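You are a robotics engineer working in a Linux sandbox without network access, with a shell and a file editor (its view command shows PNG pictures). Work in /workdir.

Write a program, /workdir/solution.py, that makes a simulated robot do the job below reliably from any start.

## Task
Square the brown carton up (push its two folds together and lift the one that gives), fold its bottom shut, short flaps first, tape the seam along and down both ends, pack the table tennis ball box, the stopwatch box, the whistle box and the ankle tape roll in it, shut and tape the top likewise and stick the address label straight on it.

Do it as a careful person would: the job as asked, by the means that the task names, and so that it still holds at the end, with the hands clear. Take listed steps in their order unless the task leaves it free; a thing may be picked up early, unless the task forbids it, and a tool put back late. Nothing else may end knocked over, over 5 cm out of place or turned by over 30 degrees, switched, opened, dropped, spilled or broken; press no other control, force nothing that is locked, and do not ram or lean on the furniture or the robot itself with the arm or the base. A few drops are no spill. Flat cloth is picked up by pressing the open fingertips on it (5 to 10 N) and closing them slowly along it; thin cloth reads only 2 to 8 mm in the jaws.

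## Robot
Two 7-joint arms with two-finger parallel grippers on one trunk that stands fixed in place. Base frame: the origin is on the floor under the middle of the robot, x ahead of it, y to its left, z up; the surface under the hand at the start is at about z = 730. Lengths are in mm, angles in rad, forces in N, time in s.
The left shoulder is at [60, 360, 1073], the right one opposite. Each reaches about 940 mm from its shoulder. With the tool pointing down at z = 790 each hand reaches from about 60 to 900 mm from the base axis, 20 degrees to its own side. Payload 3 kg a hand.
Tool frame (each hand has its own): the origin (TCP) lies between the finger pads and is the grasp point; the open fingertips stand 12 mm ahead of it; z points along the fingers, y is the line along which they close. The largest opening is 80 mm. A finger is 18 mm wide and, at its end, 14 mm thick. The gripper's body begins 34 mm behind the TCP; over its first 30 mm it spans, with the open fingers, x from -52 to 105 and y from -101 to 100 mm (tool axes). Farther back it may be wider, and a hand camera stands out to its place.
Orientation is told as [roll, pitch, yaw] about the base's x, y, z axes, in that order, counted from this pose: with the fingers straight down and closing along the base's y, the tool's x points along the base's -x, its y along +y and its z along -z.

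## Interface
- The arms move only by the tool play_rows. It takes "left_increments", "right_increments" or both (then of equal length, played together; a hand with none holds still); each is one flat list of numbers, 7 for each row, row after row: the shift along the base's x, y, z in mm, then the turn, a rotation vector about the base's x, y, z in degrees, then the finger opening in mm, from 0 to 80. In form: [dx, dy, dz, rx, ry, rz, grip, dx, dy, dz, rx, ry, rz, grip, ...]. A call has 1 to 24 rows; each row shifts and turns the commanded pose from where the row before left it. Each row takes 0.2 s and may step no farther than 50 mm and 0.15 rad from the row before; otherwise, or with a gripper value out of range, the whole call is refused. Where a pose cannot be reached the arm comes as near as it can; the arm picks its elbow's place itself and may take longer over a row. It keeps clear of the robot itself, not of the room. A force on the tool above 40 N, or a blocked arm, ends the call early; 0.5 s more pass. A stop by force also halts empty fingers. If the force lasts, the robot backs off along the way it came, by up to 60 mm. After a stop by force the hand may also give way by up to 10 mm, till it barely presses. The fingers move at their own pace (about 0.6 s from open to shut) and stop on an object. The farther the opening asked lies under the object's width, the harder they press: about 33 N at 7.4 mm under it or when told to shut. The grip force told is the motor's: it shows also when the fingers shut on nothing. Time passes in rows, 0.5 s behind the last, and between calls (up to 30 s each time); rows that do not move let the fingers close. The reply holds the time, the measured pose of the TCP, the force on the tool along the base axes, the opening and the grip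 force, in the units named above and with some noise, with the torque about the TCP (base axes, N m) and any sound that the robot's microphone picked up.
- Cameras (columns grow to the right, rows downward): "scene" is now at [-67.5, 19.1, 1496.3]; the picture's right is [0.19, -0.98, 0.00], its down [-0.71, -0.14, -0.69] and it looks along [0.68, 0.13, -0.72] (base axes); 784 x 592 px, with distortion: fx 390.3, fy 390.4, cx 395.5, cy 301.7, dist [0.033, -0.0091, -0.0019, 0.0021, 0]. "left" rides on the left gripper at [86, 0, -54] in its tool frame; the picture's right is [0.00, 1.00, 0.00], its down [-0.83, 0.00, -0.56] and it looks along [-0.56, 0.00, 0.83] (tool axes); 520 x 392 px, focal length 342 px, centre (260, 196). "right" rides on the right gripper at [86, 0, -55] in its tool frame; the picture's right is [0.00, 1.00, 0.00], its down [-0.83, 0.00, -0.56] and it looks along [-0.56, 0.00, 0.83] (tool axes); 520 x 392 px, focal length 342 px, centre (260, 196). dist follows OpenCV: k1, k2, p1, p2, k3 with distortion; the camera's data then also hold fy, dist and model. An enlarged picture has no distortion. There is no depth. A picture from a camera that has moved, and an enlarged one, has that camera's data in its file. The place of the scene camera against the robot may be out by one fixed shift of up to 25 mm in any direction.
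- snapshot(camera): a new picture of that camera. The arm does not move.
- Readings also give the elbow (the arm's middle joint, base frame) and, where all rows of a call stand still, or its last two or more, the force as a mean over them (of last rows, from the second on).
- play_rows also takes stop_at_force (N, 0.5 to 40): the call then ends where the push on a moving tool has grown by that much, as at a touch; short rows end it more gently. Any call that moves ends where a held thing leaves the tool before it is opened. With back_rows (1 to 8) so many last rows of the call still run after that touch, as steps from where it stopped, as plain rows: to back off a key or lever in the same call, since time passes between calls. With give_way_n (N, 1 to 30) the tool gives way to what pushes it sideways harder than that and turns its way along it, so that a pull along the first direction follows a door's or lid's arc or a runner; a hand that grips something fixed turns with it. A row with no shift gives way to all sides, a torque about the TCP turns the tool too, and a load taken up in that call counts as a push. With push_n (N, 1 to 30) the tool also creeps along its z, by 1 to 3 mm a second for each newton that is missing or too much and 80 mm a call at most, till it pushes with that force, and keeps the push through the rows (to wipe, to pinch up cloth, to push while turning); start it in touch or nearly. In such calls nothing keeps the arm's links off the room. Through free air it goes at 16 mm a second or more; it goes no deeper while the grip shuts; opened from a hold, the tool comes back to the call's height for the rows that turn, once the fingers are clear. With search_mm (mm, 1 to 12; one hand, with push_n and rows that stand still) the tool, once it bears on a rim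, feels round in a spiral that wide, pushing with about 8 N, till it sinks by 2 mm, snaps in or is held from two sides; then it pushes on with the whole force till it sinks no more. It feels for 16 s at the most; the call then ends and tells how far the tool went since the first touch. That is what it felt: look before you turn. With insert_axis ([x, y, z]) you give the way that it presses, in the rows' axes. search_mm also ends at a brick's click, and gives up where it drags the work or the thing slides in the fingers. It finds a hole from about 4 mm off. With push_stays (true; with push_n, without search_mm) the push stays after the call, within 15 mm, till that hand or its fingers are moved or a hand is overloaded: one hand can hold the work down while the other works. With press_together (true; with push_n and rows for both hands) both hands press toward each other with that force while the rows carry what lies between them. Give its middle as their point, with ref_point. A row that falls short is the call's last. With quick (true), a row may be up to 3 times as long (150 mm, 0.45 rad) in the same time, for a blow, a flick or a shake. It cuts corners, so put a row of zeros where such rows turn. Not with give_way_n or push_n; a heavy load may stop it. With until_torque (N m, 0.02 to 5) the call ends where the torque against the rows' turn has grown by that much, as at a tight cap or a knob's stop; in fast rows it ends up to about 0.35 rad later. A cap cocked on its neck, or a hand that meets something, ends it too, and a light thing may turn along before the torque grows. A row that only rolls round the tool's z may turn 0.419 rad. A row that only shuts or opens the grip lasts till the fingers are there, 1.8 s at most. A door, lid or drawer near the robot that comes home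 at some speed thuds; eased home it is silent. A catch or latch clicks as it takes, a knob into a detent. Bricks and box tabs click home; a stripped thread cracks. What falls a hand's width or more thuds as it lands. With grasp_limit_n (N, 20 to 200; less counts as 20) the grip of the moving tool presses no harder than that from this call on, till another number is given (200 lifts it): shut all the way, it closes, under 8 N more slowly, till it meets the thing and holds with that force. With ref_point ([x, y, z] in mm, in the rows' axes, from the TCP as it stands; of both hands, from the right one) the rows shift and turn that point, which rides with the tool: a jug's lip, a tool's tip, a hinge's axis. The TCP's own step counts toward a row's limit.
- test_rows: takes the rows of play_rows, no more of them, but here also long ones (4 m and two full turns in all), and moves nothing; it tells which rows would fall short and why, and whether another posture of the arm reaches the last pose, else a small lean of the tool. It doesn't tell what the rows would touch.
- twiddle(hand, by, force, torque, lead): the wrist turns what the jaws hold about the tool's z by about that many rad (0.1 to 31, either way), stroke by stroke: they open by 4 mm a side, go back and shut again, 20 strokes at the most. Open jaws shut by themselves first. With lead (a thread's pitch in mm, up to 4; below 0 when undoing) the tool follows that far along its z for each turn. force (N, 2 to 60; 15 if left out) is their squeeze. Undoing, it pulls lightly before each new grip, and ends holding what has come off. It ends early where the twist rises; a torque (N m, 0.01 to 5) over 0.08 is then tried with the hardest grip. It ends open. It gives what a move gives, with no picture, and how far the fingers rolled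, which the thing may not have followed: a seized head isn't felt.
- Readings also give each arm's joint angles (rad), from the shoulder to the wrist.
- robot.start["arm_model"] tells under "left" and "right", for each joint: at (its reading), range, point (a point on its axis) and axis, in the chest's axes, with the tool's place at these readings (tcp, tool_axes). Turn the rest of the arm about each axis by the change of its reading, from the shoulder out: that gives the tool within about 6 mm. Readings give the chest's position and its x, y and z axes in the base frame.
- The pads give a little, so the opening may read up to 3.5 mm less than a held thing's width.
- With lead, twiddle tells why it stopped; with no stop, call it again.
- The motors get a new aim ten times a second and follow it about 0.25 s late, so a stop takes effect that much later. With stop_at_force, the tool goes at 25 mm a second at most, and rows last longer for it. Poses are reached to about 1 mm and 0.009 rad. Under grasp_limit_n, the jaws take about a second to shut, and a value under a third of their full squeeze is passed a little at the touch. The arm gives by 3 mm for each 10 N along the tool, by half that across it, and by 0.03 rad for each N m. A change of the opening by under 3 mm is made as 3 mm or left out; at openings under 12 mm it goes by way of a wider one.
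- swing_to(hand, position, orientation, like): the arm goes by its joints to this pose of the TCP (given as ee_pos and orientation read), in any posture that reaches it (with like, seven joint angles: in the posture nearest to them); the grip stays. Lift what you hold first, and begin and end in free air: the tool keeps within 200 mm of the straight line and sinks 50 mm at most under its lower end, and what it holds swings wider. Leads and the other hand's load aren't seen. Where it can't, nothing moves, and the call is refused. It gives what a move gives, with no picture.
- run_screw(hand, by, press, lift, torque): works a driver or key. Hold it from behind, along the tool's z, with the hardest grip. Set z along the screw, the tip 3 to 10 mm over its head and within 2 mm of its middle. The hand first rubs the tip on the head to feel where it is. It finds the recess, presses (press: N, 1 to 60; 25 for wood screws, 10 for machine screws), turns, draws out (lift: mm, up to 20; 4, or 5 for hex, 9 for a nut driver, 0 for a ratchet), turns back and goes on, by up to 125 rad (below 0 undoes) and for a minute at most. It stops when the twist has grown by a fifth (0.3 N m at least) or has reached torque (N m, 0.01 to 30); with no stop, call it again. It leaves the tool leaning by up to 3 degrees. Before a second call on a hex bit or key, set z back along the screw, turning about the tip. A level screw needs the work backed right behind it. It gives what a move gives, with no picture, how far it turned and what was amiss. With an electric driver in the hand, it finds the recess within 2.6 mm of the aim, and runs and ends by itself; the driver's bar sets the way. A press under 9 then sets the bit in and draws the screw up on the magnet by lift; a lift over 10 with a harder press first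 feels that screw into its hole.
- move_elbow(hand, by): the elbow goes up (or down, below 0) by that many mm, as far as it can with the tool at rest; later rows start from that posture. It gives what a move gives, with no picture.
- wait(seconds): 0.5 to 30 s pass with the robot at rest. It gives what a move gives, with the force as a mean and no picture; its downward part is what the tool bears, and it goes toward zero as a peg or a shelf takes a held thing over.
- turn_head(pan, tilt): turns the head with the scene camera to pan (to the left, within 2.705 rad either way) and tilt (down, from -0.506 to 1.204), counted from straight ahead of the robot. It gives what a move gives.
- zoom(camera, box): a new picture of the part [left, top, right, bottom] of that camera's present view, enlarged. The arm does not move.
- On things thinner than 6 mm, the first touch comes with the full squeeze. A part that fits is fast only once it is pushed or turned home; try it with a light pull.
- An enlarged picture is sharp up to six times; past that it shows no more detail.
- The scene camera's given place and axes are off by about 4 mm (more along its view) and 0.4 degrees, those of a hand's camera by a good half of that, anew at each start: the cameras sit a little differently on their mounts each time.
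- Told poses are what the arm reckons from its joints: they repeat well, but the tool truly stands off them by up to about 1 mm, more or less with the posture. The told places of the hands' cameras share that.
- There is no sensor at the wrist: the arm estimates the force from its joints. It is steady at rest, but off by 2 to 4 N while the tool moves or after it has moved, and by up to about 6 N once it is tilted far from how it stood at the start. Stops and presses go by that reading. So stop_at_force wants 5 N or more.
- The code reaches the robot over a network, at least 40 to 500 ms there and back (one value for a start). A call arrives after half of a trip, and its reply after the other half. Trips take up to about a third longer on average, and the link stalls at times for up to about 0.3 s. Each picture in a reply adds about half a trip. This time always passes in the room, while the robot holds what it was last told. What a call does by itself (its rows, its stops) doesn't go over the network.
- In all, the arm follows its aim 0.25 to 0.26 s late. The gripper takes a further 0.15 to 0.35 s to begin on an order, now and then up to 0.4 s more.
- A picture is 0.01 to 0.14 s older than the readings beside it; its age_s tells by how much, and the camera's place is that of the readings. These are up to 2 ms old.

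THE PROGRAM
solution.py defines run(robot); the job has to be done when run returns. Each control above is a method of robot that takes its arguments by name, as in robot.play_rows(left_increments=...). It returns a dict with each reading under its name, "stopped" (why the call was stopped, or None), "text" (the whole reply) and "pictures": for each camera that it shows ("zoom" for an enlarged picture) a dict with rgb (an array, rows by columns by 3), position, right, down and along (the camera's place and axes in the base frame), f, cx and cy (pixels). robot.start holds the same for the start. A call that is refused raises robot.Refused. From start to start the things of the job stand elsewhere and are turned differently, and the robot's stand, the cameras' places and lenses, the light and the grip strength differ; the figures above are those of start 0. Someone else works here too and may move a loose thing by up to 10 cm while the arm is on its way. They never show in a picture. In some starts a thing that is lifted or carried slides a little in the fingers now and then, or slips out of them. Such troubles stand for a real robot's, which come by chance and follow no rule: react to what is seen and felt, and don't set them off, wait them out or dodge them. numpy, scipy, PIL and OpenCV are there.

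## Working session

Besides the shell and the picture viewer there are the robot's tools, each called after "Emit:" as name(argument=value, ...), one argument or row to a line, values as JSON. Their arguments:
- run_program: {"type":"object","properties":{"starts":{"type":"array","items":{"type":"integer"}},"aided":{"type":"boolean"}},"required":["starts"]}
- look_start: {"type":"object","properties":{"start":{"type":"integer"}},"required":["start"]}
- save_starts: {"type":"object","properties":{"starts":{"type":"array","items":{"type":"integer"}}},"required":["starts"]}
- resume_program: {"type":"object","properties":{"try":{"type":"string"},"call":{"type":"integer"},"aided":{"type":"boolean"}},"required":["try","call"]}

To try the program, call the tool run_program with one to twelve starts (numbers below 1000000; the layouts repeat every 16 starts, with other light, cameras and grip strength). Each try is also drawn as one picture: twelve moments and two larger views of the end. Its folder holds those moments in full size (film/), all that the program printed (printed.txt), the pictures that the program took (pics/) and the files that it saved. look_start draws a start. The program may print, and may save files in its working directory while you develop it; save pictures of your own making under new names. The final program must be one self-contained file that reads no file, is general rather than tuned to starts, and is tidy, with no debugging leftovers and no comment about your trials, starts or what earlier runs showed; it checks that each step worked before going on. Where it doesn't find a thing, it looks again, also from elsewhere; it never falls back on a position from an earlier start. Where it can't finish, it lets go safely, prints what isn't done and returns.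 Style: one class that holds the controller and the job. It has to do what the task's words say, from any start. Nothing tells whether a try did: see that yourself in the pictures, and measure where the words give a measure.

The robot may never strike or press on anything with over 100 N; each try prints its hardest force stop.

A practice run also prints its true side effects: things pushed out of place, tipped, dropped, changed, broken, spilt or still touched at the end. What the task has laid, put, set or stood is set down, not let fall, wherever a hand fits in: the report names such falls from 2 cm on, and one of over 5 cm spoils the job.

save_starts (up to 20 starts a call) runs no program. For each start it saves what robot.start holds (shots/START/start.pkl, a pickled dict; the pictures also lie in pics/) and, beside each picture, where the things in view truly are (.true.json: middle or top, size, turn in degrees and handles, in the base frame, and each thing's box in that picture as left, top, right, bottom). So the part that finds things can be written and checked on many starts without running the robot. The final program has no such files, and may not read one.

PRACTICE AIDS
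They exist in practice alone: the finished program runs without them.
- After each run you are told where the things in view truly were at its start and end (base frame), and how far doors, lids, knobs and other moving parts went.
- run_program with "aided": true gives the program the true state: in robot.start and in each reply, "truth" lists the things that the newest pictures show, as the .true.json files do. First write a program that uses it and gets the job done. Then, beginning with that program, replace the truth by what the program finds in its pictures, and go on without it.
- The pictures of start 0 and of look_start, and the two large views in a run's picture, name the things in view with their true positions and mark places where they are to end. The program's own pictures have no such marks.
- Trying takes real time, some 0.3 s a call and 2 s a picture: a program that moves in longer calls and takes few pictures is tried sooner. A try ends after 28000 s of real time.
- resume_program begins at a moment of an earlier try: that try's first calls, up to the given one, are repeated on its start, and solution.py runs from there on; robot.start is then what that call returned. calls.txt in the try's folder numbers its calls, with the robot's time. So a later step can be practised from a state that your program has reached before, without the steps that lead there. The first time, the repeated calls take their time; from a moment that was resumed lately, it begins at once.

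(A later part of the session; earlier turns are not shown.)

Emit:
run_program(
  starts=[100,101,102,103,104,105,106,107,108,109],
)

```text
start 100: the program ran to its end; ended at 1025 s after 440 calls; force stops 0; side effects: none; picture: runs/072_start100/film.png
truly, at the start (base frame, mm): brown carton middle [410.0, 133.0, 732.0], turned -94.0 degrees; table tennis ball box middle [324.0, 408.0, 761.0], turned 85.0 degrees; brown carton inside top [365.0, 136.0, 813.0], turned -94.0 degrees; stopwatch box middle [408.0, 445.0, 755.0], turned 85.0 degrees; whistle box middle [393.0, 336.0, 754.0], turned 85.0 degrees; ankle tape roll middle [469.0, 359.0, 759.0], turned 85.0 degrees; address label middle [589.0, 260.0, 805.0], turned -70.0 degrees; gear board middle [399.0, 401.0, 735.0], turned 85.0 degrees; brown carton left top flap middle [499.0, 158.0, 738.0], turned to 0.0 degrees (shut 90.0, open 0.0); brown carton front top flap middle [501.0, 127.0, 732.0], turned to 0.0 degrees (shut 90.0, open 0.0); brown carton left wall middle [412.0, 163.0, 738.0], turned to 2.0 degrees (shut 90.0, open 0.0); blue plug middle [563.0, 454.0, 737.0], turned 90.0 degrees; blue plug middle [563.0, 486.0, 737.0], turned 90.0 degrees; brown carton back top flap middle [491.0, -32.0, 741.0], turned to 0.0 degrees (shut 90.0, open 0.0); yellow plug middle [563.0, 514.0, 737.0], turned 90.0 degrees; brown carton back wall middle [400.0, -27.0, 741.0], turned to 178.0 degrees (shut 90.0, open 0.0)
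truly, at the end (base frame, mm): brown carton middle [519.0, 47.0, 782.0], turned 27.0 degrees; table tennis ball box middle [475.0, -66.0, 758.0], turned 116.0 degrees; address label middle [534.0, 3.0, 835.0], turned -63.0 degrees; red tape gun middle [471.0, -337.0, 769.0], turned 4.0 degrees; tape gun board middle [478.0, -342.0, 735.0], turned -86.0 degrees; gear board middle [399.0, 401.0, 735.0], turned 85.0 degrees; label feeder middle [613.0, 269.0, 767.0], turned -70.0 degrees; brown carton left top flap middle [491.0, -59.0, 829.0], turned to 90.0 degrees (shut 90.0, open 0.0); brown carton back top flap middle [573.0, -64.0, 833.0], turned to 90.2 degrees (shut 90.0, open 0.0); blue plug middle [563.0, 454.0, 737.0], turned 90.0 degrees; brown carton left wall middle [455.0, -77.0, 782.0], turned to 90.2 degrees (shut 90.0, open 0.0); blue plug middle [563.0, 486.0, 737.0], turned 90.0 degrees; brown carton back wall middle [591.0, -100.0, 782.0], turned to 89.8 degrees (shut 90.0, open 0.0); yellow plug middle [563.0, 514.0, 737.0], turned 90.0 degrees; brown carton front top flap middle [537.0, 10.0, 833.0], turned to 90.2 degrees (shut 90.0, open 0.0); yellow plug middle [563.0, 546.0, 737.0], turned 90.0 degrees
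truly, parts that move: brown carton left top flap turns from 90 (shut) to 0 (open) degrees: 0 at the start, -1.5 to 116.4 on the way, 90 at the end; brown carton front top flap turns from 90 (shut) to 0 (open) degrees: 0 at the start, -2.9 to 90.3 on the way, 90.2 at the end; brown carton left wall turns from 90 (shut) to 0 (open) degrees: 2 at the start, 2 to 135 on the way, 90.2 at the end; brown carton back top flap turns from 90 (shut) to 0 (open) degrees: 0 at the start, -10.1 to 90.3 on the way, 90.2 at the end; brown carton back wall turns from 90 (shut) to 0 (open) degrees: 178 at the start, 45 to 178 on the way, 89.8 at the end; brown carton left bottom flap turns from 90 (shut) to 0 (open) degrees: 0 at the start, 0 to 121.3 on the way, 89.7 at the end; brown carton front bottom flap turns from 90 (shut) to 0 (open) degrees: 0 at the start, -0.5 to 90.3 on the way, 90 at the end; brown carton back bottom flap turns from 90 (shut) to 0 (open) degrees: 0 at the start, -4.8 to 90.3 on the way, 90 at the end
The carton is packed, taped and labelled.

start 101: the program ran to its end; ended at 1119 s after 507 calls; force stops 5, the hardest at 102 N; side effects: none; picture: runs/072_start101/film.png
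truly, at the start (base frame, mm): table tennis ball box middle [633.0, 260.0, 761.0], turned -90.0 degrees; brown carton inside top [563.0, 5.0, 813.0], turned -90.0 degrees; stopwatch box middle [553.0, 215.0, 755.0], turned -90.0 degrees; whistle box middle [558.0, 325.0, 754.0], turned -90.0 degrees; ankle tape roll middle [484.0, 295.0, 759.0], turned -90.0 degrees; address label middle [747.0, 245.0, 805.0], turned -90.0 degrees; brown carton back bottom flap middle [517.0, -155.0, 741.0], turned to 0.0 degrees (shut 90.0, open 0.0); brown carton front bottom flap middle [517.0, 5.0, 732.0], turned to 0.0 degrees (shut 90.0, open 0.0); brown carton left bottom flap middle [521.0, 35.0, 738.0], turned to 0.0 degrees (shut 90.0, open 0.0); brown carton back wall middle [608.0, -155.0, 741.0], turned to 178.0 degrees (shut 90.0, open 0.0); brown carton left wall middle [608.0, 35.0, 738.0], turned to 2.0 degrees (shut 90.0, open 0.0); blue plug middle [713.0, 436.0, 737.0], turned 90.0 degrees; yellow plug middle [713.0, 464.0, 737.0], turned 90.0 degrees; blue plug middle [713.0, 404.0, 737.0], turned 90.0 degrees; yellow plug middle [713.0, 496.0, 737.0], turned 90.0 degrees; gear board middle [558.0, 260.0, 735.0], turned -90.0 degrees
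truly, at the end (base frame, mm): brown carton middle [549.0, 23.0, 782.0], turned 22.0 degrees; address label middle [564.0, -19.0, 835.0], turned -69.0 degrees; brown carton left top flap middle [513.0, -79.0, 829.0], turned to 90.0 degrees (shut 90.0, open 0.0); red tape gun middle [612.0, -384.0, 769.0], turned 1.0 degrees; gear board middle [558.0, 260.0, 735.0], turned -90.0 degrees; brown carton back top flap middle [594.0, -91.0, 833.0], turned to 90.2 degrees (shut 90.0, open 0.0); brown carton left wall middle [475.0, -94.0, 782.0], turned to 90.0 degrees (shut 90.0, open 0.0); tape gun board middle [618.0, -390.0, 735.0], turned -90.0 degrees; brown carton back wall middle [609.0, -129.0, 782.0], turned to 90.0 degrees (shut 90.0, open 0.0); brown carton front top flap middle [564.0, -15.0, 833.0], turned to 90.3 degrees (shut 90.0, open 0.0); brown carton left bottom flap middle [513.0, -79.0, 735.0], turned to 89.7 degrees (shut 90.0, open 0.0); brown carton right top flap middle [645.0, -27.0, 829.0], turned to 90.0 degrees (shut 90.0, open 0.0); blue plug middle [713.0, 404.0, 737.0], turned 90.0 degrees; blue plug middle [713.0, 436.0, 737.0], turned 90.0 degrees
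truly, parts that move: brown carton back bottom flap turns from 90 (shut) to 0 (open) degrees: 0 at the start, -4.7 to 90.3 on the way, 90 at the end; brown carton front bottom flap turns from 90 (shut) to 0 (open) degrees: 0 at the start, -1.1 to 90.3 on the way, 90 at the end; brown carton left bottom flap turns from 90 (shut) to 0 (open) degrees: 0 at the start, 0 to 121.5 on the way, 89.7 at the end; brown carton back wall turns from 90 (shut) to 0 (open) degrees: 178 at the start, 45 to 178 on the way, 90 at the end; brown carton left wall turns from 90 (shut) to 0 (open) degrees: 2 at the start, 2 to 135 on the way, 90 at the end; brown carton back top flap turns from 90 (shut) to 0 (open) degrees: 0 at the start, -10.2 to 90.3 on the way, 90.2 at the end; brown carton front top flap turns from 90 (shut) to 0 (open) degrees: 0 at the start, -2.8 to 90.3 on the way, 90.3 at the end; brown carton left top flap turns from 90 (shut) to 0 (open) degrees: 0 at the start, -1.5 to 116.6 on the way, 90 at the end
Could not tape the bottom: the tape does not cover the seam and both ends
Could not pack the table tennis ball box: stopped in row 11 (left hand): the force on the tool passed its limit at 64 N (the readings are from after the stop); the commanded pose is now the measured one
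Could not take the hands away: stopped in row 2 (left hand): the force on the tool passed its limit at 42 N (the readings are from after the stop); the commanded pose is now the measured one
Could not take the hands away: stopped in row 2 (left hand): the force on the tool passed its limit at 47 N (the readings are from after the stop); the commanded pose is now the measured one
Could not pack the table tennis ball box: the table tennis ball box is not to be seen in the carton
Could not take the hands away: stopped in row 15 (left hand): the force on the tool passed its limit at 102 N (the readings are from after the stop); the commanded pose is now the measured one
Could not take the hands away: stopped in row 2 (left hand): the force on the tool passed its limit at 49 N (the readings are from after the stop); the commanded pose is now the measured one
The carton is packed, taped and labelled.

start 102: the program ran to its end; ended at 773 s after 409 calls; force stops 0; side effects: none; picture: runs/072_start102/film.png
truly, at the start (base frame, mm): brown carton middle [555.0, 57.0, 732.0], turned -71.0 degrees; table tennis ball box middle [626.0, 345.0, 761.0], turned -99.0 degrees; brown carton inside top [512.0, 43.0, 813.0], turned -71.0 degrees; stopwatch box middle [541.0, 313.0, 755.0], turned -99.0 degrees; whistle box middle [562.0, 420.0, 754.0], turned -99.0 degrees; ankle tape roll middle [485.0, 402.0, 759.0], turned -99.0 degrees; address label middle [759.0, 338.0, 805.0], turned -110.0 degrees; brown carton back wall middle [607.0, -93.0, 741.0], turned to 178.0 degrees (shut 90.0, open 0.0); brown carton back bottom flap middle [521.0, -124.0, 741.0], turned to 0.0 degrees (shut 90.0, open 0.0); brown carton back top flap middle [694.0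, -63.0, 741.0], turned to 0.0 degrees (shut 90.0, open 0.0); gear board middle [552.0, 356.0, 735.0], turned -99.0 degrees; brown carton left wall middle [545.0, 86.0, 738.0], turned to 2.0 degrees (shut 90.0, open 0.0); brown carton front bottom flap middle [468.0, 27.0, 732.0], turned to 0.0 degrees (shut 90.0, open 0.0); brown carton left bottom flap middle [462.0, 57.0, 738.0], turned to 0.0 degrees (shut 90.0, open 0.0); brown carton front top flap middle [641.0, 88.0, 732.0], turned to 0.0 degrees (shut 90.0, open 0.0); brown carton left top flap middle [627.0, 115.0, 738.0], turned to 0.0 degrees (shut 90.0, open 0.0)
truly, at the end (base frame, mm): brown carton middle [549.0, 49.0, 782.0], turned 21.0 degrees; address label middle [566.0, 6.0, 835.0], turned -69.0 degrees; gear board middle [552.0, 356.0, 735.0], turned -99.0 degrees; red tape gun middle [617.0, -328.0, 769.0], turned 7.0 degrees; brown carton left top flap middle [512.0, -53.0, 829.0], turned to 90.0 degrees (shut 90.0, open 0.0); tape gun board middle [622.0, -332.0, 735.0], turned -84.0 degrees; brown carton back top flap middle [593.0, -66.0, 833.0], turned to 90.2 degrees (shut 90.0, open 0.0); brown carton left wall middle [474.0, -68.0, 782.0], turned to 90.1 degrees (shut 90.0, open 0.0); brown carton back wall middle [607.0, -104.0, 782.0], turned to 89.9 degrees (shut 90.0, open 0.0); brown carton front top flap middle [563.0, 11.0, 833.0], turned to 90.3 degrees (shut 90.0, open 0.0); brown carton left bottom flap middle [512.0, -53.0, 735.0], turned to 89.7 degrees (shut 90.0, open 0.0)
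truly, parts that move: brown carton back wall turns from 90 (shut) to 0 (open) degrees: 178 at the start, 45 to 178 on the way, 89.9 at the end; brown carton back bottom flap turns from 90 (shut) to 0 (open) degrees: 0 at the start, -4.7 to 90.3 on the way, 90 at the end; brown carton back top flap turns from 90 (shut) to 0 (open) degrees: 0 at the start, -9.7 to 90.3 on the way, 90.2 at the end; brown carton left wall turns from 90 (shut) to 0 (open) degrees: 2 at the start, 2 to 135 on the way, 90.1 at the end; brown carton front bottom flap turns from 90 (shut) to 0 (open) degrees: 0 at the start, -0.5 to 90.3 on the way, 90 at the end; brown carton left bottom flap turns from 90 (shut) to 0 (open) degrees: 0 at the start, 0 to 124.1 on the way, 89.7 at the end; brown carton front top flap turns from 90 (shut) to 0 (open) degrees: 0 at the start, -3 to 90.3 on the way, 90.3 at the end; brown carton left top flap turns from 90 (shut) to 0 (open) degrees: 0 at the start, -1.5 to 116.8 on the way, 90 at the end
The carton is packed, taped and labelled.

start 103: the program ran to its end; ended at 837 s after 458 calls; force stops 0; side effects: none; picture: runs/072_start103/film.png
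truly, at the start (base frame, mm): brown carton middle [535.0, 53.0, 732.0], turned -80.0 degrees; table tennis ball box middle [518.0, 293.0, 761.0], turned -95.0 degrees; brown carton inside top [491.0, 45.0, 813.0], turned -80.0 degrees; stopwatch box middle [435.0, 256.0, 755.0], turned -95.0 degrees; whistle box middle [449.0, 365.0, 754.0], turned -95.0 degrees; ankle tape roll middle [373.0, 342.0, 759.0], turned -95.0 degrees; address label middle [671.0, 261.0, 805.0], turned -90.0 degrees; brown carton back wall middle [562.0, -104.0, 741.0], turned to 178.0 degrees (shut 90.0, open 0.0); brown carton back top flap middle [652.0, -88.0, 741.0], turned to 0.0 degrees (shut 90.0, open 0.0); brown carton left wall middle [529.0, 83.0, 738.0], turned to 2.0 degrees (shut 90.0, open 0.0); brown carton front top flap middle [625.0, 69.0, 732.0], turned to 0.0 degrees (shut 90.0, open 0.0); brown carton back bottom flap middle [472.0, -120.0, 741.0], turned to 0.0 degrees (shut 90.0, open 0.0); brown carton left top flap middle [616.0, 98.0, 738.0], turned to 0.0 degrees (shut 90.0, open 0.0); blue plug middle [613.0, 454.0, 737.0], turned 90.0 degrees; brown carton right bottom flap middle [481.0, -149.0, 735.0], turned to -0.0 degrees (shut 90.0, open 0.0); blue plug middle [613.0, 486.0, 737.0], turned 90.0 degrees
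truly, at the end (base frame, mm): brown carton middle [549.0, 50.0, 782.0], turned 21.0 degrees; address label middle [564.0, 7.0, 835.0], turned -68.0 degrees; red tape gun middle [513.0, -328.0, 769.0], turned 2.0 degrees; gear board middle [444.0, 300.0, 735.0], turned -95.0 degrees; tape gun board middle [517.0, -333.0, 735.0], turned -88.0 degrees; brown carton left top flap middle [512.0, -53.0, 829.0], turned to 90.0 degrees (shut 90.0, open 0.0); brown carton back top flap middle [593.0, -65.0, 833.0], turned to 90.2 degrees (shut 90.0, open 0.0); brown carton left wall middle [474.0, -67.0, 782.0], turned to 90.1 degrees (shut 90.0, open 0.0); blue plug middle [613.0, 454.0, 737.0], turned 90.0 degrees; brown carton back wall middle [608.0, -103.0, 782.0], turned to 89.9 degrees (shut 90.0, open 0.0); label feeder middle [697.0, 261.0, 767.0], turned -90.0 degrees; blue plug middle [613.0, 486.0, 737.0], turned 90.0 degrees; brown carton front top flap middle [564.0, 12.0, 833.0], turned to 90.3 degrees (shut 90.0, open 0.0); yellow plug middle [613.0, 514.0, 737.0], turned 90.0 degrees; yellow plug middle [613.0, 546.0, 737.0], turned 90.0 degrees; brown carton left bottom flap middle [512.0, -53.0, 735.0], turned to 89.7 degrees (shut 90.0, open 0.0)
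truly, parts that move: brown carton back wall turns from 90 (shut) to 0 (open) degrees: 178 at the start, 45 to 178 on the way, 89.9 at the end; brown carton back top flap turns from 90 (shut) to 0 (open) degrees: 0 at the start, -10.4 to 90.3 on the way, 90.2 at the end; brown carton left wall turns from 90 (shut) to 0 (open) degrees: 2 at the start, 2 to 135 on the way, 90.1 at the end; brown carton front top flap turns from 90 (shut) to 0 (open) degrees: 0 at the start, -2.9 to 90.3 on the way, 90.3 at the end; brown carton back bottom flap turns from 90 (shut) to 0 (open) degrees: 0 at the start, -4.5 to 90.3 on the way, 90 at the end; brown carton left top flap turns from 90 (shut) to 0 (open) degrees: 0 at the start, -1.4 to 116.6 on the way, 90 at the end; brown carton right bottom flap turns from 90 (shut) to 0 (open) degrees: -0 at the start, -0 to 122.8 on the way, 89.7 at the end; brown carton front bottom flap turns from 90 (shut) to 0 (open) degrees: 0 at the start, -1.3 to 90.3 on the way, 90 at the end
Could not pack the stopwatch box: stopped in row 4 (left hand): the held thing left the tool; the commanded pose is now the measured one
The carton is packed, taped and labelled.

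start 104: the program ran to its end; ended at 802 s after 449 calls; force stops 0; side effects: none; picture: runs/072_start104/film.png
truly, at the start (base frame, mm): brown carton middle [594.0, -109.0, 732.0], turned -2.0 degrees; table tennis ball box middle [643.0, 270.0, 761.0], turned -83.0 degrees; brown carton inside top [593.0, -154.0, 813.0], turned -2.0 degrees; stopwatch box middle [569.0, 215.0, 755.0], turned -83.0 degrees; whistle box middle [561.0, 325.0, 754.0], turned -83.0 degrees; ankle tape roll middle [491.0, 286.0, 759.0], turned -83.0 degrees; address label middle [747.0, 201.0, 805.0], turned -92.0 degrees; brown carton left bottom flap middle [562.0, -196.0, 738.0], turned to 0.0 degrees (shut 90.0, open 0.0); brown carton front bottom flap middle [592.0, -200.0, 732.0], turned to 0.0 degrees (shut 90.0, open 0.0); gear board middle [569.0, 261.0, 735.0], turned -83.0 degrees; red tape gun middle [620.0, -398.0, 769.0], turned 2.0 degrees; brown carton left wall middle [564.0, -108.0, 738.0], turned to 2.0 degrees (shut 90.0, open 0.0); tape gun board middle [627.0, -403.0, 735.0], turned -88.0 degrees; brown carton back bottom flap middle [752.0, -205.0, 741.0], turned to 0.0 degrees (shut 90.0, open 0.0); brown carton left top flap middle [567.0, -21.0, 738.0], turned to 0.0 degrees (shut 90.0, open 0.0); brown carton back wall middle [754.0, -114.0, 741.0], turned to 178.0 degrees (shut 90.0, open 0.0)
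truly, at the end (base frame, mm): brown carton middle [550.0, 19.0, 782.0], turned 22.0 degrees; address label middle [567.0, -23.0, 835.0], turned -68.0 degrees; brown carton left top flap middle [513.0, -84.0, 829.0], turned to 90.0 degrees (shut 90.0, open 0.0); brown carton back top flap middle [595.0, -96.0, 833.0], turned to 90.2 degrees (shut 90.0, open 0.0); gear board middle [569.0, 261.0, 735.0], turned -83.0 degrees; red tape gun middle [623.0, -397.0, 769.0], turned 2.0 degrees; brown carton left wall middle [476.0, -99.0, 782.0], turned to 90.0 degrees (shut 90.0, open 0.0); brown carton back wall middle [610.0, -134.0, 782.0], turned to 90.0 degrees (shut 90.0, open 0.0); tape gun board middle [627.0, -403.0, 735.0], turned -88.0 degrees; brown carton front top flap middle [564.0, -19.0, 833.0], turned to 90.2 degrees (shut 90.0, open 0.0); brown carton left bottom flap middle [513.0, -84.0, 735.0], turned to 89.7 degrees (shut 90.0, open 0.0); brown carton right top flap middle [646.0, -31.0, 829.0], turned to 90.0 degrees (shut 90.0, open 0.0); blue plug middle [713.0, 404.0, 737.0], turned 90.0 degrees; blue plug middle [713.0, 436.0, 737.0], turned 90.0 degrees
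truly, parts that move: brown carton left bottom flap turns from 90 (shut) to 0 (open) degrees: 0 at the start, 0 to 122.6 on the way, 89.7 at the end; brown carton front bottom flap turns from 90 (shut) to 0 (open) degrees: 0 at the start, -1.3 to 90.3 on the way, 90 at the end; brown carton left wall turns from 90 (shut) to 0 (open) degrees: 2 at the start, 2 to 135 on the way, 90 at the end; brown carton back bottom flap turns from 90 (shut) to 0 (open) degrees: 0 at the start, -5 to 90.3 on the way, 90 at the end; brown carton left top flap turns from 90 (shut) to 0 (open) degrees: 0 at the start, -0.9 to 116.6 on the way, 90 at the end; brown carton back wall turns from 90 (shut) to 0 (open) degrees: 178 at the start, 45 to 178 on the way, 90 at the end; brown carton front top flap turns from 90 (shut) to 0 (open) degrees: 0 at the start, -3.1 to 90.3 on the way, 90.2 at the end; brown carton back top flap turns from 90 (shut) to 0 (open) degrees: 0 at the start, -9.9 to 90.3 on the way, 90.2 at the end
The carton is packed, taped and labelled.

start 105: the program ran to its end; ended at 857 s after 487 calls; force stops 0; side effects: none; picture: runs/072_start105/film.png
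truly, at the start (base frame, mm): table tennis ball box middle [618.0, 254.0, 761.0], turned -91.0 degrees; brown carton inside top [513.0, -30.0, 813.0], turned -71.0 degrees; stopwatch box middle [537.0, 211.0, 755.0], turned -91.0 degrees; whistle box middle [544.0, 320.0, 754.0], turned -91.0 degrees; ankle tape roll middle [470.0, 292.0, 759.0], turned -91.0 degrees; address label middle [716.0, 197.0, 805.0], turned -89.0 degrees; gear board middle [543.0, 256.0, 735.0], turned -91.0 degrees; brown carton back wall middle [608.0, -166.0, 741.0], turned to 178.0 degrees (shut 90.0, open 0.0); brown carton back top flap middle [694.0, -136.0, 741.0], turned to 0.0 degrees (shut 90.0, open 0.0); brown carton back bottom flap middle [522.0, -196.0, 741.0], turned to 0.0 degrees (shut 90.0, open 0.0); blue plug middle [713.0, 404.0, 737.0], turned 90.0 degrees; blue plug middle [713.0, 436.0, 737.0], turned 90.0 degrees; brown carton front top flap middle [641.0, 15.0, 732.0], turned to 0.0 degrees (shut 90.0, open 0.0); yellow plug middle [713.0, 464.0, 737.0], turned 90.0 degrees; brown carton left wall middle [545.0, 13.0, 738.0], turned to 2.0 degrees (shut 90.0, open 0.0); brown carton left top flap middle [628.0, 42.0, 738.0], turned to 0.0 degrees (shut 90.0, open 0.0)
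truly, at the end (base frame, mm): brown carton middle [551.0, 26.0, 782.0], turned 22.0 degrees; address label middle [566.0, -16.0, 836.0], turned -69.0 degrees; brown carton left top flap middle [515.0, -76.0, 829.0], turned to 90.0 degrees (shut 90.0, open 0.0); gear board middle [543.0, 256.0, 735.0], turned -91.0 degrees; brown carton back top flap middle [596.0, -88.0, 833.0], turned to 90.2 degrees (shut 90.0, open 0.0); red tape gun middle [624.0, -406.0, 769.0], turned -4.0 degrees; brown carton left wall middle [477.0, -91.0, 782.0], turned to 90.0 degrees (shut 90.0, open 0.0); brown carton back wall middle [612.0, -126.0, 782.0], turned to 90.0 degrees (shut 90.0, open 0.0); tape gun board middle [628.0, -411.0, 735.0], turned -94.0 degrees; brown carton front top flap middle [566.0, -11.0, 833.0], turned to 90.3 degrees (shut 90.0, open 0.0); brown carton left bottom flap middle [515.0, -76.0, 735.0], turned to 89.7 degrees (shut 90.0, open 0.0); brown carton right top flap middle [647.0, -23.0, 829.0], turned to 90.0 degrees (shut 90.0, open 0.0); blue plug middle [713.0, 404.0, 737.0], turned 90.0 degrees
truly, parts that move: brown carton back wall turns from 90 (shut) to 0 (open) degrees: 178 at the start, 45 to 178 on the way, 90 at the end; brown carton back top flap turns from 90 (shut) to 0 (open) degrees: 0 at the start, -9.8 to 90.3 on the way, 90.2 at the end; brown carton back bottom flap turns from 90 (shut) to 0 (open) degrees: 0 at the start, -4.5 to 90.3 on the way, 90 at the end; brown carton front top flap turns from 90 (shut) to 0 (open) degrees: 0 at the start, -2.7 to 90.3 on the way, 90.3 at the end; brown carton left wall turns from 90 (shut) to 0 (open) degrees: 2 at the start, 2 to 135 on the way, 90 at the end; brown carton left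 top flap turns from 90 (shut) to 0 (open) degrees: 0 at the start, -1.5 to 117.1 on the way, 90 at the end; brown carton front bottom flap turns from 90 (shut) to 0 (open) degrees: 0 at the start, -0.6 to 90.3 on the way, 90 at the end; brown carton left bottom flap turns from 90 (shut) to 0 (open) degrees: 0 at the start, 0 to 123.6 on the way, 89.7 at the end
Could not pack the stopwatch box: stopped in row 1 (left hand): the held thing left the tool; the commanded pose is now the measured one
Could not pack the stopwatch box: stopped in row 5 (left hand): the held thing left the tool; the commanded pose is now the measured one
The carton is packed, taped and labelled.

start 106: the program ran to its end; ended at 665 s after 358 calls; force stops 0; side effects: none; picture: runs/072_start106/film.png
truly, at the start (base frame, mm): brown carton middle [700.0, 93.0, 732.0], turned -103.0 degrees; table tennis ball box middle [608.0, 467.0, 761.0], turned -4.0 degrees; brown carton inside top [657.0, 102.0, 813.0], turned -103.0 degrees; stopwatch box middle [648.0, 384.0, 755.0], turned -4.0 degrees; whistle box middle [538.0, 397.0, 754.0], turned -4.0 degrees; ankle tape roll middle [563.0, 321.0, 759.0], turned -4.0 degrees; address label middle [797.0, 303.0, 805.0], turned -68.0 degrees; brown carton back bottom flap middle [576.0, -43.0, 741.0], turned to 0.0 degrees (shut 90.0, open 0.0); brown carton right bottom flap middle [573.0, -74.0, 735.0], turned to -0.0 degrees (shut 90.0, open 0.0); brown carton back wall middle [665.0, -63.0, 741.0], turned to 178.0 degrees (shut 90.0, open 0.0); gear board middle [603.0, 392.0, 735.0], turned -4.0 degrees; brown carton front bottom flap middle [611.0, 113.0, 732.0], turned to 0.0 degrees (shut 90.0, open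 0.0); brown carton left bottom flap middle [621.0, 141.0, 738.0], turned to 0.0 degrees (shut 90.0, open 0.0); brown carton back top flap middle [754.0, -83.0, 741.0], turned to 0.0 degrees (shut 90.0, open 0.0); brown carton left wall middle [707.0, 122.0, 738.0], turned to 2.0 degrees (shut 90.0, open 0.0); brown carton front top flap middle [789.0, 73.0, 732.0], turned to 0.0 degrees (shut 90.0, open 0.0)
truly, at the end (base frame, mm): brown carton middle [553.0, 49.0, 782.0], turned 21.0 degrees; table tennis ball box middle [507.0, -63.0, 758.0], turned -66.0 degrees; stopwatch box middle [661.0, -5.0, 752.0], turned -66.0 degrees; whistle box middle [587.0, -54.0, 747.0], turned -69.0 degrees; ankle tape roll middle [585.0, -36.0, 780.0], turned 37.0 degrees; address label middle [797.0, 303.0, 805.0], turned -68.0 degrees; brown carton back top flap middle [601.0, -74.0, 859.0], turned to 50.5 degrees (shut 90.0, open 0.0); brown carton left top flap middle [516.0, -53.0, 831.0], turned to 87.4 degrees (shut 90.0, open 0.0); gear board middle [603.0, 392.0, 735.0], turned -4.0 degrees; brown carton front top flap middle [565.0, 20.0, 859.0], turned to 50.8 degrees (shut 90.0, open 0.0); brown carton left wall middle [478.0, -68.0, 782.0], turned to 90.2 degrees (shut 90.0, open 0.0); brown carton back wall middle [612.0, -103.0, 782.0], turned to 89.8 degrees (shut 90.0, open 0.0); tape gun board middle [669.0, -383.0, 735.0], turned -81.0 degrees; brown carton left bottom flap middle [516.0, -53.0, 735.0], turned to 89.7 degrees (shut 90.0, open 0.0)
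truly, parts that move: brown carton back bottom flap turns from 90 (shut) to 0 (open) degrees: 0 at the start, -4.7 to 90.3 on the way, 90 at the end; brown carton right bottom flap turns from 90 (shut) to 0 (open) degrees: -0 at the start, -0 to 121.7 on the way, 89.7 at the end; brown carton back wall turns from 90 (shut) to 0 (open) degrees: 178 at the start, 45 to 178 on the way, 89.8 at the end; brown carton front bottom flap turns from 90 (shut) to 0 (open) degrees: 0 at the start, -0.5 to 90.3 on the way, 90 at the end; brown carton left bottom flap turns from 90 (shut) to 0 (open) degrees: 0 at the start, 0 to 121.9 on the way, 89.7 at the end; brown carton back top flap turns from 90 (shut) to 0 (open) degrees: 0 at the start, -10.2 to 90.3 on the way, 50.5 at the end; brown carton left wall turns from 90 (shut) to 0 (open) degrees: 2 at the start, 2 to 135 on the way, 90.2 at the end; brown carton front top flap turns from 90 (shut) to 0 (open) degrees: 0 at the start, -2.4 to 90.3 on the way, 50.8 at the end
Could not tape the top: stopped in row 16 (right hand): the held thing left the tool; the commanded pose is now the measured one
Could not tape the top: the tape gun is not to be seen
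Could not tape the top: the tape gun is not to be seen
Could not tape the top: the tape gun is not to be seen
Not done: tape the top, lay the label on, press the label down

start 107: the program ran to its end; ended at 874 s after 431 calls; force stops 0; side effects: none; picture: runs/072_start107/film.png
truly, at the start (base frame, mm): brown carton middle [574.0, 45.0, 732.0], turned -83.0 degrees; table tennis ball box middle [566.0, 303.0, 761.0], turned -91.0 degrees; brown carton inside top [529.0, 40.0, 813.0], turned -83.0 degrees; stopwatch box middle [486.0, 258.0, 755.0], turned -91.0 degrees; whistle box middle [492.0, 368.0, 754.0], turned -91.0 degrees; ankle tape roll middle [417.0, 339.0, 759.0], turned -91.0 degrees; address label middle [699.0, 309.0, 805.0], turned -107.0 degrees; gear board middle [491.0, 303.0, 735.0], turned -91.0 degrees; blue plug middle [663.0, 454.0, 737.0], turned 90.0 degrees; brown carton back top flap middle [685.0, -102.0, 741.0], turned to 0.0 degrees (shut 90.0, open 0.0); blue plug middle [663.0, 486.0, 737.0], turned 90.0 degrees; brown carton back wall middle [594.0, -113.0, 741.0], turned to 178.0 degrees (shut 90.0, open 0.0); yellow plug middle [663.0, 514.0, 737.0], turned 90.0 degrees; carton leaflet middle [914.0, -109.0, 863.0], turned -88.0 degrees; label feeder middle [724.0, 301.0, 767.0], turned -107.0 degrees; yellow plug middle [663.0, 546.0, 737.0], turned 90.0 degrees
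truly, at the end (base frame, mm): brown carton middle [551.0, 51.0, 782.0], turned 21.0 degrees; address label middle [566.0, 8.0, 836.0], turned -70.0 degrees; red tape gun middle [549.0, -371.0, 769.0], turned 0.0 degrees; gear board middle [491.0, 303.0, 735.0], turned -91.0 degrees; tape gun board middle [555.0, -375.0, 735.0], turned -90.0 degrees; brown carton left top flap middle [514.0, -52.0, 829.0], turned to 90.0 degrees (shut 90.0, open 0.0); brown carton back top flap middle [595.0, -64.0, 833.0], turned to 90.2 degrees (shut 90.0, open 0.0); brown carton left wall middle [476.0, -67.0, 782.0], turned to 90.1 degrees (shut 90.0, open 0.0); brown carton back wall middle [610.0, -102.0, 782.0], turned to 89.9 degrees (shut 90.0, open 0.0); brown carton front top flap middle [565.0, 13.0, 833.0], turned to 90.2 degrees (shut 90.0, open 0.0); label feeder middle [724.0, 301.0, 767.0], turned -107.0 degrees; blue plug middle [663.0, 454.0, 737.0], turned 90.0 degrees; blue plug middle [663.0, 486.0, 737.0], turned 90.0 degrees; brown carton left bottom flap middle [514.0, -52.0, 735.0], turned to 89.7 degrees (shut 90.0, open 0.0); yellow plug middle [663.0, 514.0, 737.0], turned 90.0 degrees
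truly, parts that move: brown carton back top flap turns from 90 (shut) to 0 (open) degrees: 0 at the start, -9.9 to 90.3 on the way, 90.2 at the end; brown carton back wall turns from 90 (shut) to 0 (open) degrees: 178 at the start, 45 to 178 on the way, 89.9 at the end; brown carton back bottom flap turns from 90 (shut) to 0 (open) degrees: 0 at the start, -4.9 to 90.3 on the way, 90 at the end; brown carton front top flap turns from 90 (shut) to 0 (open) degrees: 0 at the start, -2.3 to 90.3 on the way, 90.2 at the end; brown carton left top flap turns from 90 (shut) to 0 (open) degrees: 0 at the start, -1.5 to 116.6 on the way, 90 at the end; brown carton left wall turns from 90 (shut) to 0 (open) degrees: 2 at the start, 2 to 135 on the way, 90.1 at the end; brown carton left bottom flap turns from 90 (shut) to 0 (open) degrees: 0 at the start, 0 to 122.7 on the way, 89.7 at the end; brown carton right bottom flap turns from 90 (shut) to 0 (open) degrees: -0 at the start, -0 to 122.6 on the way, 89.7 at the end
Could not pack the whistle box: stopped in row 6 (left hand): the held thing left the tool; the commanded pose is now the measured one
The carton is packed, taped and labelled.

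start 108: the program ran to its end; ended at 792 s after 437 calls; force stops 0; side effects: none; picture: runs/072_start108/film.png
truly, at the start (base frame, mm): brown carton middle [673.0, 5.0, 732.0], turned -99.0 degrees; table tennis ball box middle [733.0, 260.0, 761.0], turned -90.0 degrees; brown carton inside top [629.0, 12.0, 813.0], turned -99.0 degrees; stopwatch box middle [653.0, 215.0, 755.0], turned -90.0 degrees; whistle box middle [658.0, 325.0, 754.0], turned -90.0 degrees; ankle tape roll middle [584.0, 295.0, 759.0], turned -90.0 degrees; address label middle [842.0, 264.0, 805.0], turned -96.0 degrees; brown carton back bottom flap middle [559.0, -139.0, 741.0], turned to 0.0 degrees (shut 90.0, open 0.0); brown carton right bottom flap middle [558.0, -169.0, 735.0], turned to -0.0 degrees (shut 90.0, open 0.0); brown carton back wall middle [649.0, -153.0, 741.0], turned to 178.0 degrees (shut 90.0, open 0.0); gear board middle [658.0, 260.0, 735.0], turned -90.0 degrees; brown carton back top flap middle [740.0, -166.0, 741.0], turned to 0.0 degrees (shut 90.0, open 0.0); brown carton front bottom flap middle [583.0, 19.0, 732.0], turned to 0.0 degrees (shut 90.0, open 0.0); brown carton left bottom flap middle [591.0, 48.0, 738.0], turned to 0.0 degrees (shut 90.0, open 0.0); brown carton left wall middle [678.0, 35.0, 738.0], turned to 2.0 degrees (shut 90.0, open 0.0); red tape gun middle [717.0, -372.0, 769.0], turned -9.0 degrees
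truly, at the end (base frame, mm): brown carton middle [586.0, 21.0, 782.0], turned 15.0 degrees; address label middle [594.0, -23.0, 835.0], turned -75.0 degrees; brown carton left top flap middle [538.0, -76.0, 829.0], turned to 90.0 degrees (shut 90.0, open 0.0); brown carton back top flap middle [618.0, -97.0, 833.0], turned to 90.2 degrees (shut 90.0, open 0.0); brown carton left wall middle [499.0, -87.0, 782.0], turned to 90.0 degrees (shut 90.0, open 0.0); brown carton back wall middle [628.0, -137.0, 782.0], turned to 90.0 degrees (shut 90.0, open 0.0); gear board middle [658.0, 260.0, 735.0], turned -90.0 degrees; brown carton front top flap middle [596.0, -18.0, 833.0], turned to 90.2 degrees (shut 90.0, open 0.0); red tape gun middle [716.0, -373.0, 769.0], turned -8.0 degrees; brown carton left bottom flap middle [538.0, -76.0, 735.0], turned to 89.7 degrees (shut 90.0, open 0.0); tape gun board middle [723.0, -379.0, 735.0], turned -99.0 degrees; brown carton right top flap middle [676.0, -39.0, 829.0], turned to 90.0 degrees (shut 90.0, open 0.0)
truly, parts that move: brown carton back bottom flap turns from 90 (shut) to 0 (open) degrees: 0 at the start, -4.8 to 90.3 on the way, 90 at the end; brown carton right bottom flap turns from 90 (shut) to 0 (open) degrees: -0 at the start, -0 to 122 on the way, 89.7 at the end; brown carton back wall turns from 90 (shut) to 0 (open) degrees: 178 at the start, 45 to 178 on the way, 90 at the end; brown carton back top flap turns from 90 (shut) to 0 (open) degrees: 0 at the start, -9.7 to 90.3 on the way, 90.2 at the end; brown carton front bottom flap turns from 90 (shut) to 0 (open) degrees: 0 at the start, -0.4 to 90.3 on the way, 90 at the end; brown carton left bottom flap turns from 90 (shut) to 0 (open) degrees: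 0 at the start, 0 to 122.1 on the way, 89.7 at the end; brown carton left wall turns from 90 (shut) to 0 (open) degrees: 2 at the start, 2 to 135 on the way, 90 at the end; brown carton front top flap turns from 90 (shut) to 0 (open) degrees: 0 at the start, -2.9 to 90.3 on the way, 90.2 at the end
The carton is packed, taped and labelled.

start 109: the program ran to its end; ended at 882 s after 397 calls; force stops 0; side effects: none; picture: runs/072_start109/film.png
truly, at the start (base frame, mm): brown carton middle [575.0, -24.0, 732.0], turned -104.0 degrees; table tennis ball box middle [624.0, 233.0, 761.0], turned -86.0 degrees; brown carton inside top [532.0, -13.0, 813.0], turned -104.0 degrees; stopwatch box middle [547.0, 182.0, 755.0], turned -86.0 degrees; whistle box middle [544.0, 292.0, 754.0], turned -86.0 degrees; ankle tape roll middle [473.0, 257.0, 759.0], turned -86.0 degrees; address label middle [745.0, 231.0, 805.0], turned -104.0 degrees; brown carton back top flap middle [624.0, -201.0, 741.0], turned to 0.0 degrees (shut 90.0, open 0.0); brown carton back wall middle [536.0, -179.0, 741.0], turned to 178.0 degrees (shut 90.0, open 0.0); brown carton front top flap middle [664.0, -46.0, 732.0], turned to 0.0 degrees (shut 90.0, open 0.0); brown carton left top flap middle [667.0, -16.0, 738.0], turned to 0.0 degrees (shut 90.0, open 0.0); brown carton left wall middle [583.0, 5.0, 738.0], turned to 2.0 degrees (shut 90.0, open 0.0); brown carton back bottom flap middle [447.0, -156.0, 741.0], turned to 0.0 degrees (shut 90.0, open 0.0); brown carton front bottom flap middle [487.0, -1.0, 732.0], turned to 0.0 degrees (shut 90.0, open 0.0); brown carton left bottom flap middle [498.0, 27.0, 738.0], turned to 0.0 degrees (shut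 90.0, open 0.0); gear board middle [549.0, 228.0, 735.0], turned -86.0 degrees
truly, at the end (base frame, mm): brown carton middle [551.0, -4.0, 782.0], turned 21.0 degrees; address label middle [566.0, -47.0, 836.0], turned -69.0 degrees; brown carton left top flap middle [513.0, -106.0, 829.0], turned to 90.0 degrees (shut 90.0, open 0.0); brown carton back top flap middle [594.0, -119.0, 833.0], turned to 90.2 degrees (shut 90.0, open 0.0); brown carton left wall middle [475.0, -120.0, 782.0], turned to 90.2 degrees (shut 90.0, open 0.0); red tape gun middle [610.0, -408.0, 769.0], turned -3.0 degrees; gear board middle [549.0, 228.0, 735.0], turned -86.0 degrees; brown carton back wall middle [609.0, -157.0, 782.0], turned to 89.8 degrees (shut 90.0, open 0.0); tape gun board middle [615.0, -413.0, 735.0], turned -94.0 degrees; brown carton front top flap middle [565.0, -42.0, 833.0], turned to 90.3 degrees (shut 90.0, open 0.0); brown carton left bottom flap middle [513.0, -106.0, 735.0], turned to 89.7 degrees (shut 90.0, open 0.0); brown carton right top flap middle [646.0, -55.0, 829.0], turned to 90.0 degrees (shut 90.0, open 0.0); blue plug middle [713.0, 404.0, 737.0], turned 90.0 degrees; blue plug middle [713.0, 436.0, 737.0], turned 90.0 degrees
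truly, parts that move: brown carton back top flap turns from 90 (shut) to 0 (open) degrees: 0 at the start, -10.1 to 90.3 on the way, 90.2 at the end; brown carton back wall turns from 90 (shut) to 0 (open) degrees: 178 at the start, 45 to 178 on the way, 89.8 at the end; brown carton front top flap turns from 90 (shut) to 0 (open) degrees: 0 at the start, -2.7 to 90.3 on the way, 90.3 at the end; brown carton left top flap turns from 90 (shut) to 0 (open) degrees: 0 at the start, -1.5 to 116.6 on the way, 90 at the end; brown carton left wall turns from 90 (shut) to 0 (open) degrees: 2 at the start, 2 to 135 on the way, 90.2 at the end; brown carton back bottom flap turns from 90 (shut) to 0 (open) degrees: 0 at the start, -4.4 to 90.3 on the way, 90 at the end; brown carton front bottom flap turns from 90 (shut) to 0 (open) degrees: 0 at the start, -1.2 to 90.3 on the way, 90 at the end; brown carton left bottom flap turns from 90 (shut) to 0 (open) degrees: 0 at the start, 0 to 122.1 on the way, 89.7 at the end
The carton is packed, taped and labelled.
```

View /workdir/runs/072_start106/film.png

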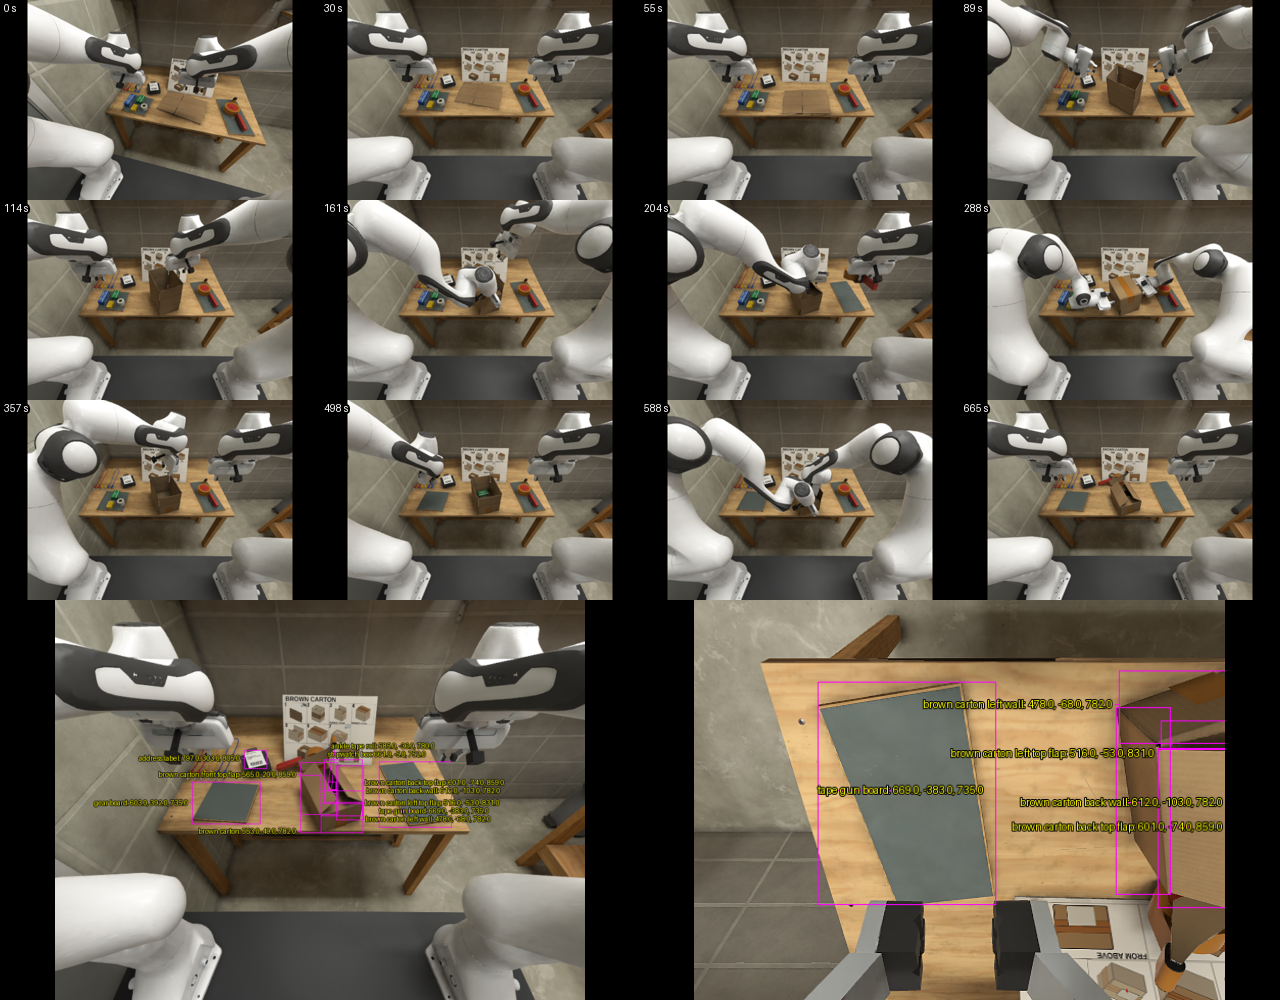

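```bash
cd /workdir; ls runs/072_start106 runs/072_start106/film; ls runs/072_start106/pics | tail -20; tail -n 40 runs/072_start106/calls.txt | cut -c1-220
```

```text
runs/072_start106:
calls.txt
film
film.png
pics
printed.txt
solution.py

runs/072_start106/film:
00_0s.png
01_30s.png
02_55s.png
03_89s.png
04_114s.png
05_161s.png
06_204s.png
07_288s.png
08_357s.png
09_498s.png
10_588s.png
11_665s.png
377_zoom.json
377_zoom.png
378_zoom.json
378_zoom.png
382_right.json
382_right.png
387_zoom.json
387_zoom.png
397_zoom.json
397_zoom.png
398_zoom.json
398_zoom.png
401_zoom.json
401_zoom.png
402_zoom.json
402_zoom.png
405_zoom.json
405_zoom.png
406_zoom.json
406_zoom.png
319 598.2 s play_rows
320 600.5 s swing_to
321 603.2 s swing_to
322 603.3 s zoom
323 607.5 s play_rows
324 611.9 s play_rows
325 614.3 s play_rows
326 615.3 s play_rows
327 618.0 s swing_to
328 618.1 s zoom
329 618.5 s zoom
330 618.9 s zoom
331 620.6 s play_rows
332 623.0 s swing_to
333 623.1 s snapshot
334 626.4 s play_rows
335 628.2 s play_rows
336 630.6 s play_rows
337 633.5 s swing_to
338 633.6 s zoom
339 637.2 s play_rows
340 641.7 s play_rows
341 645.9 s play_rows
342 647.5 s play_rows
343 650.2 s swing_to
344 651.5 s play_rows
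345 653.3 s play_rows
346 655.7 s swing_to
347 655.8 s zoom
348 656.1 s zoom
349 657.6 s play_rows
350 658.8 s play_rows
351 658.9 s zoom
352 659.2 s zoom
353 660.7 s play_rows
354 661.9 s play_rows
355 662.0 s zoom
356 662.3 s zoom
357 663.8 s play_rows
358 665.0 s play_rows
```

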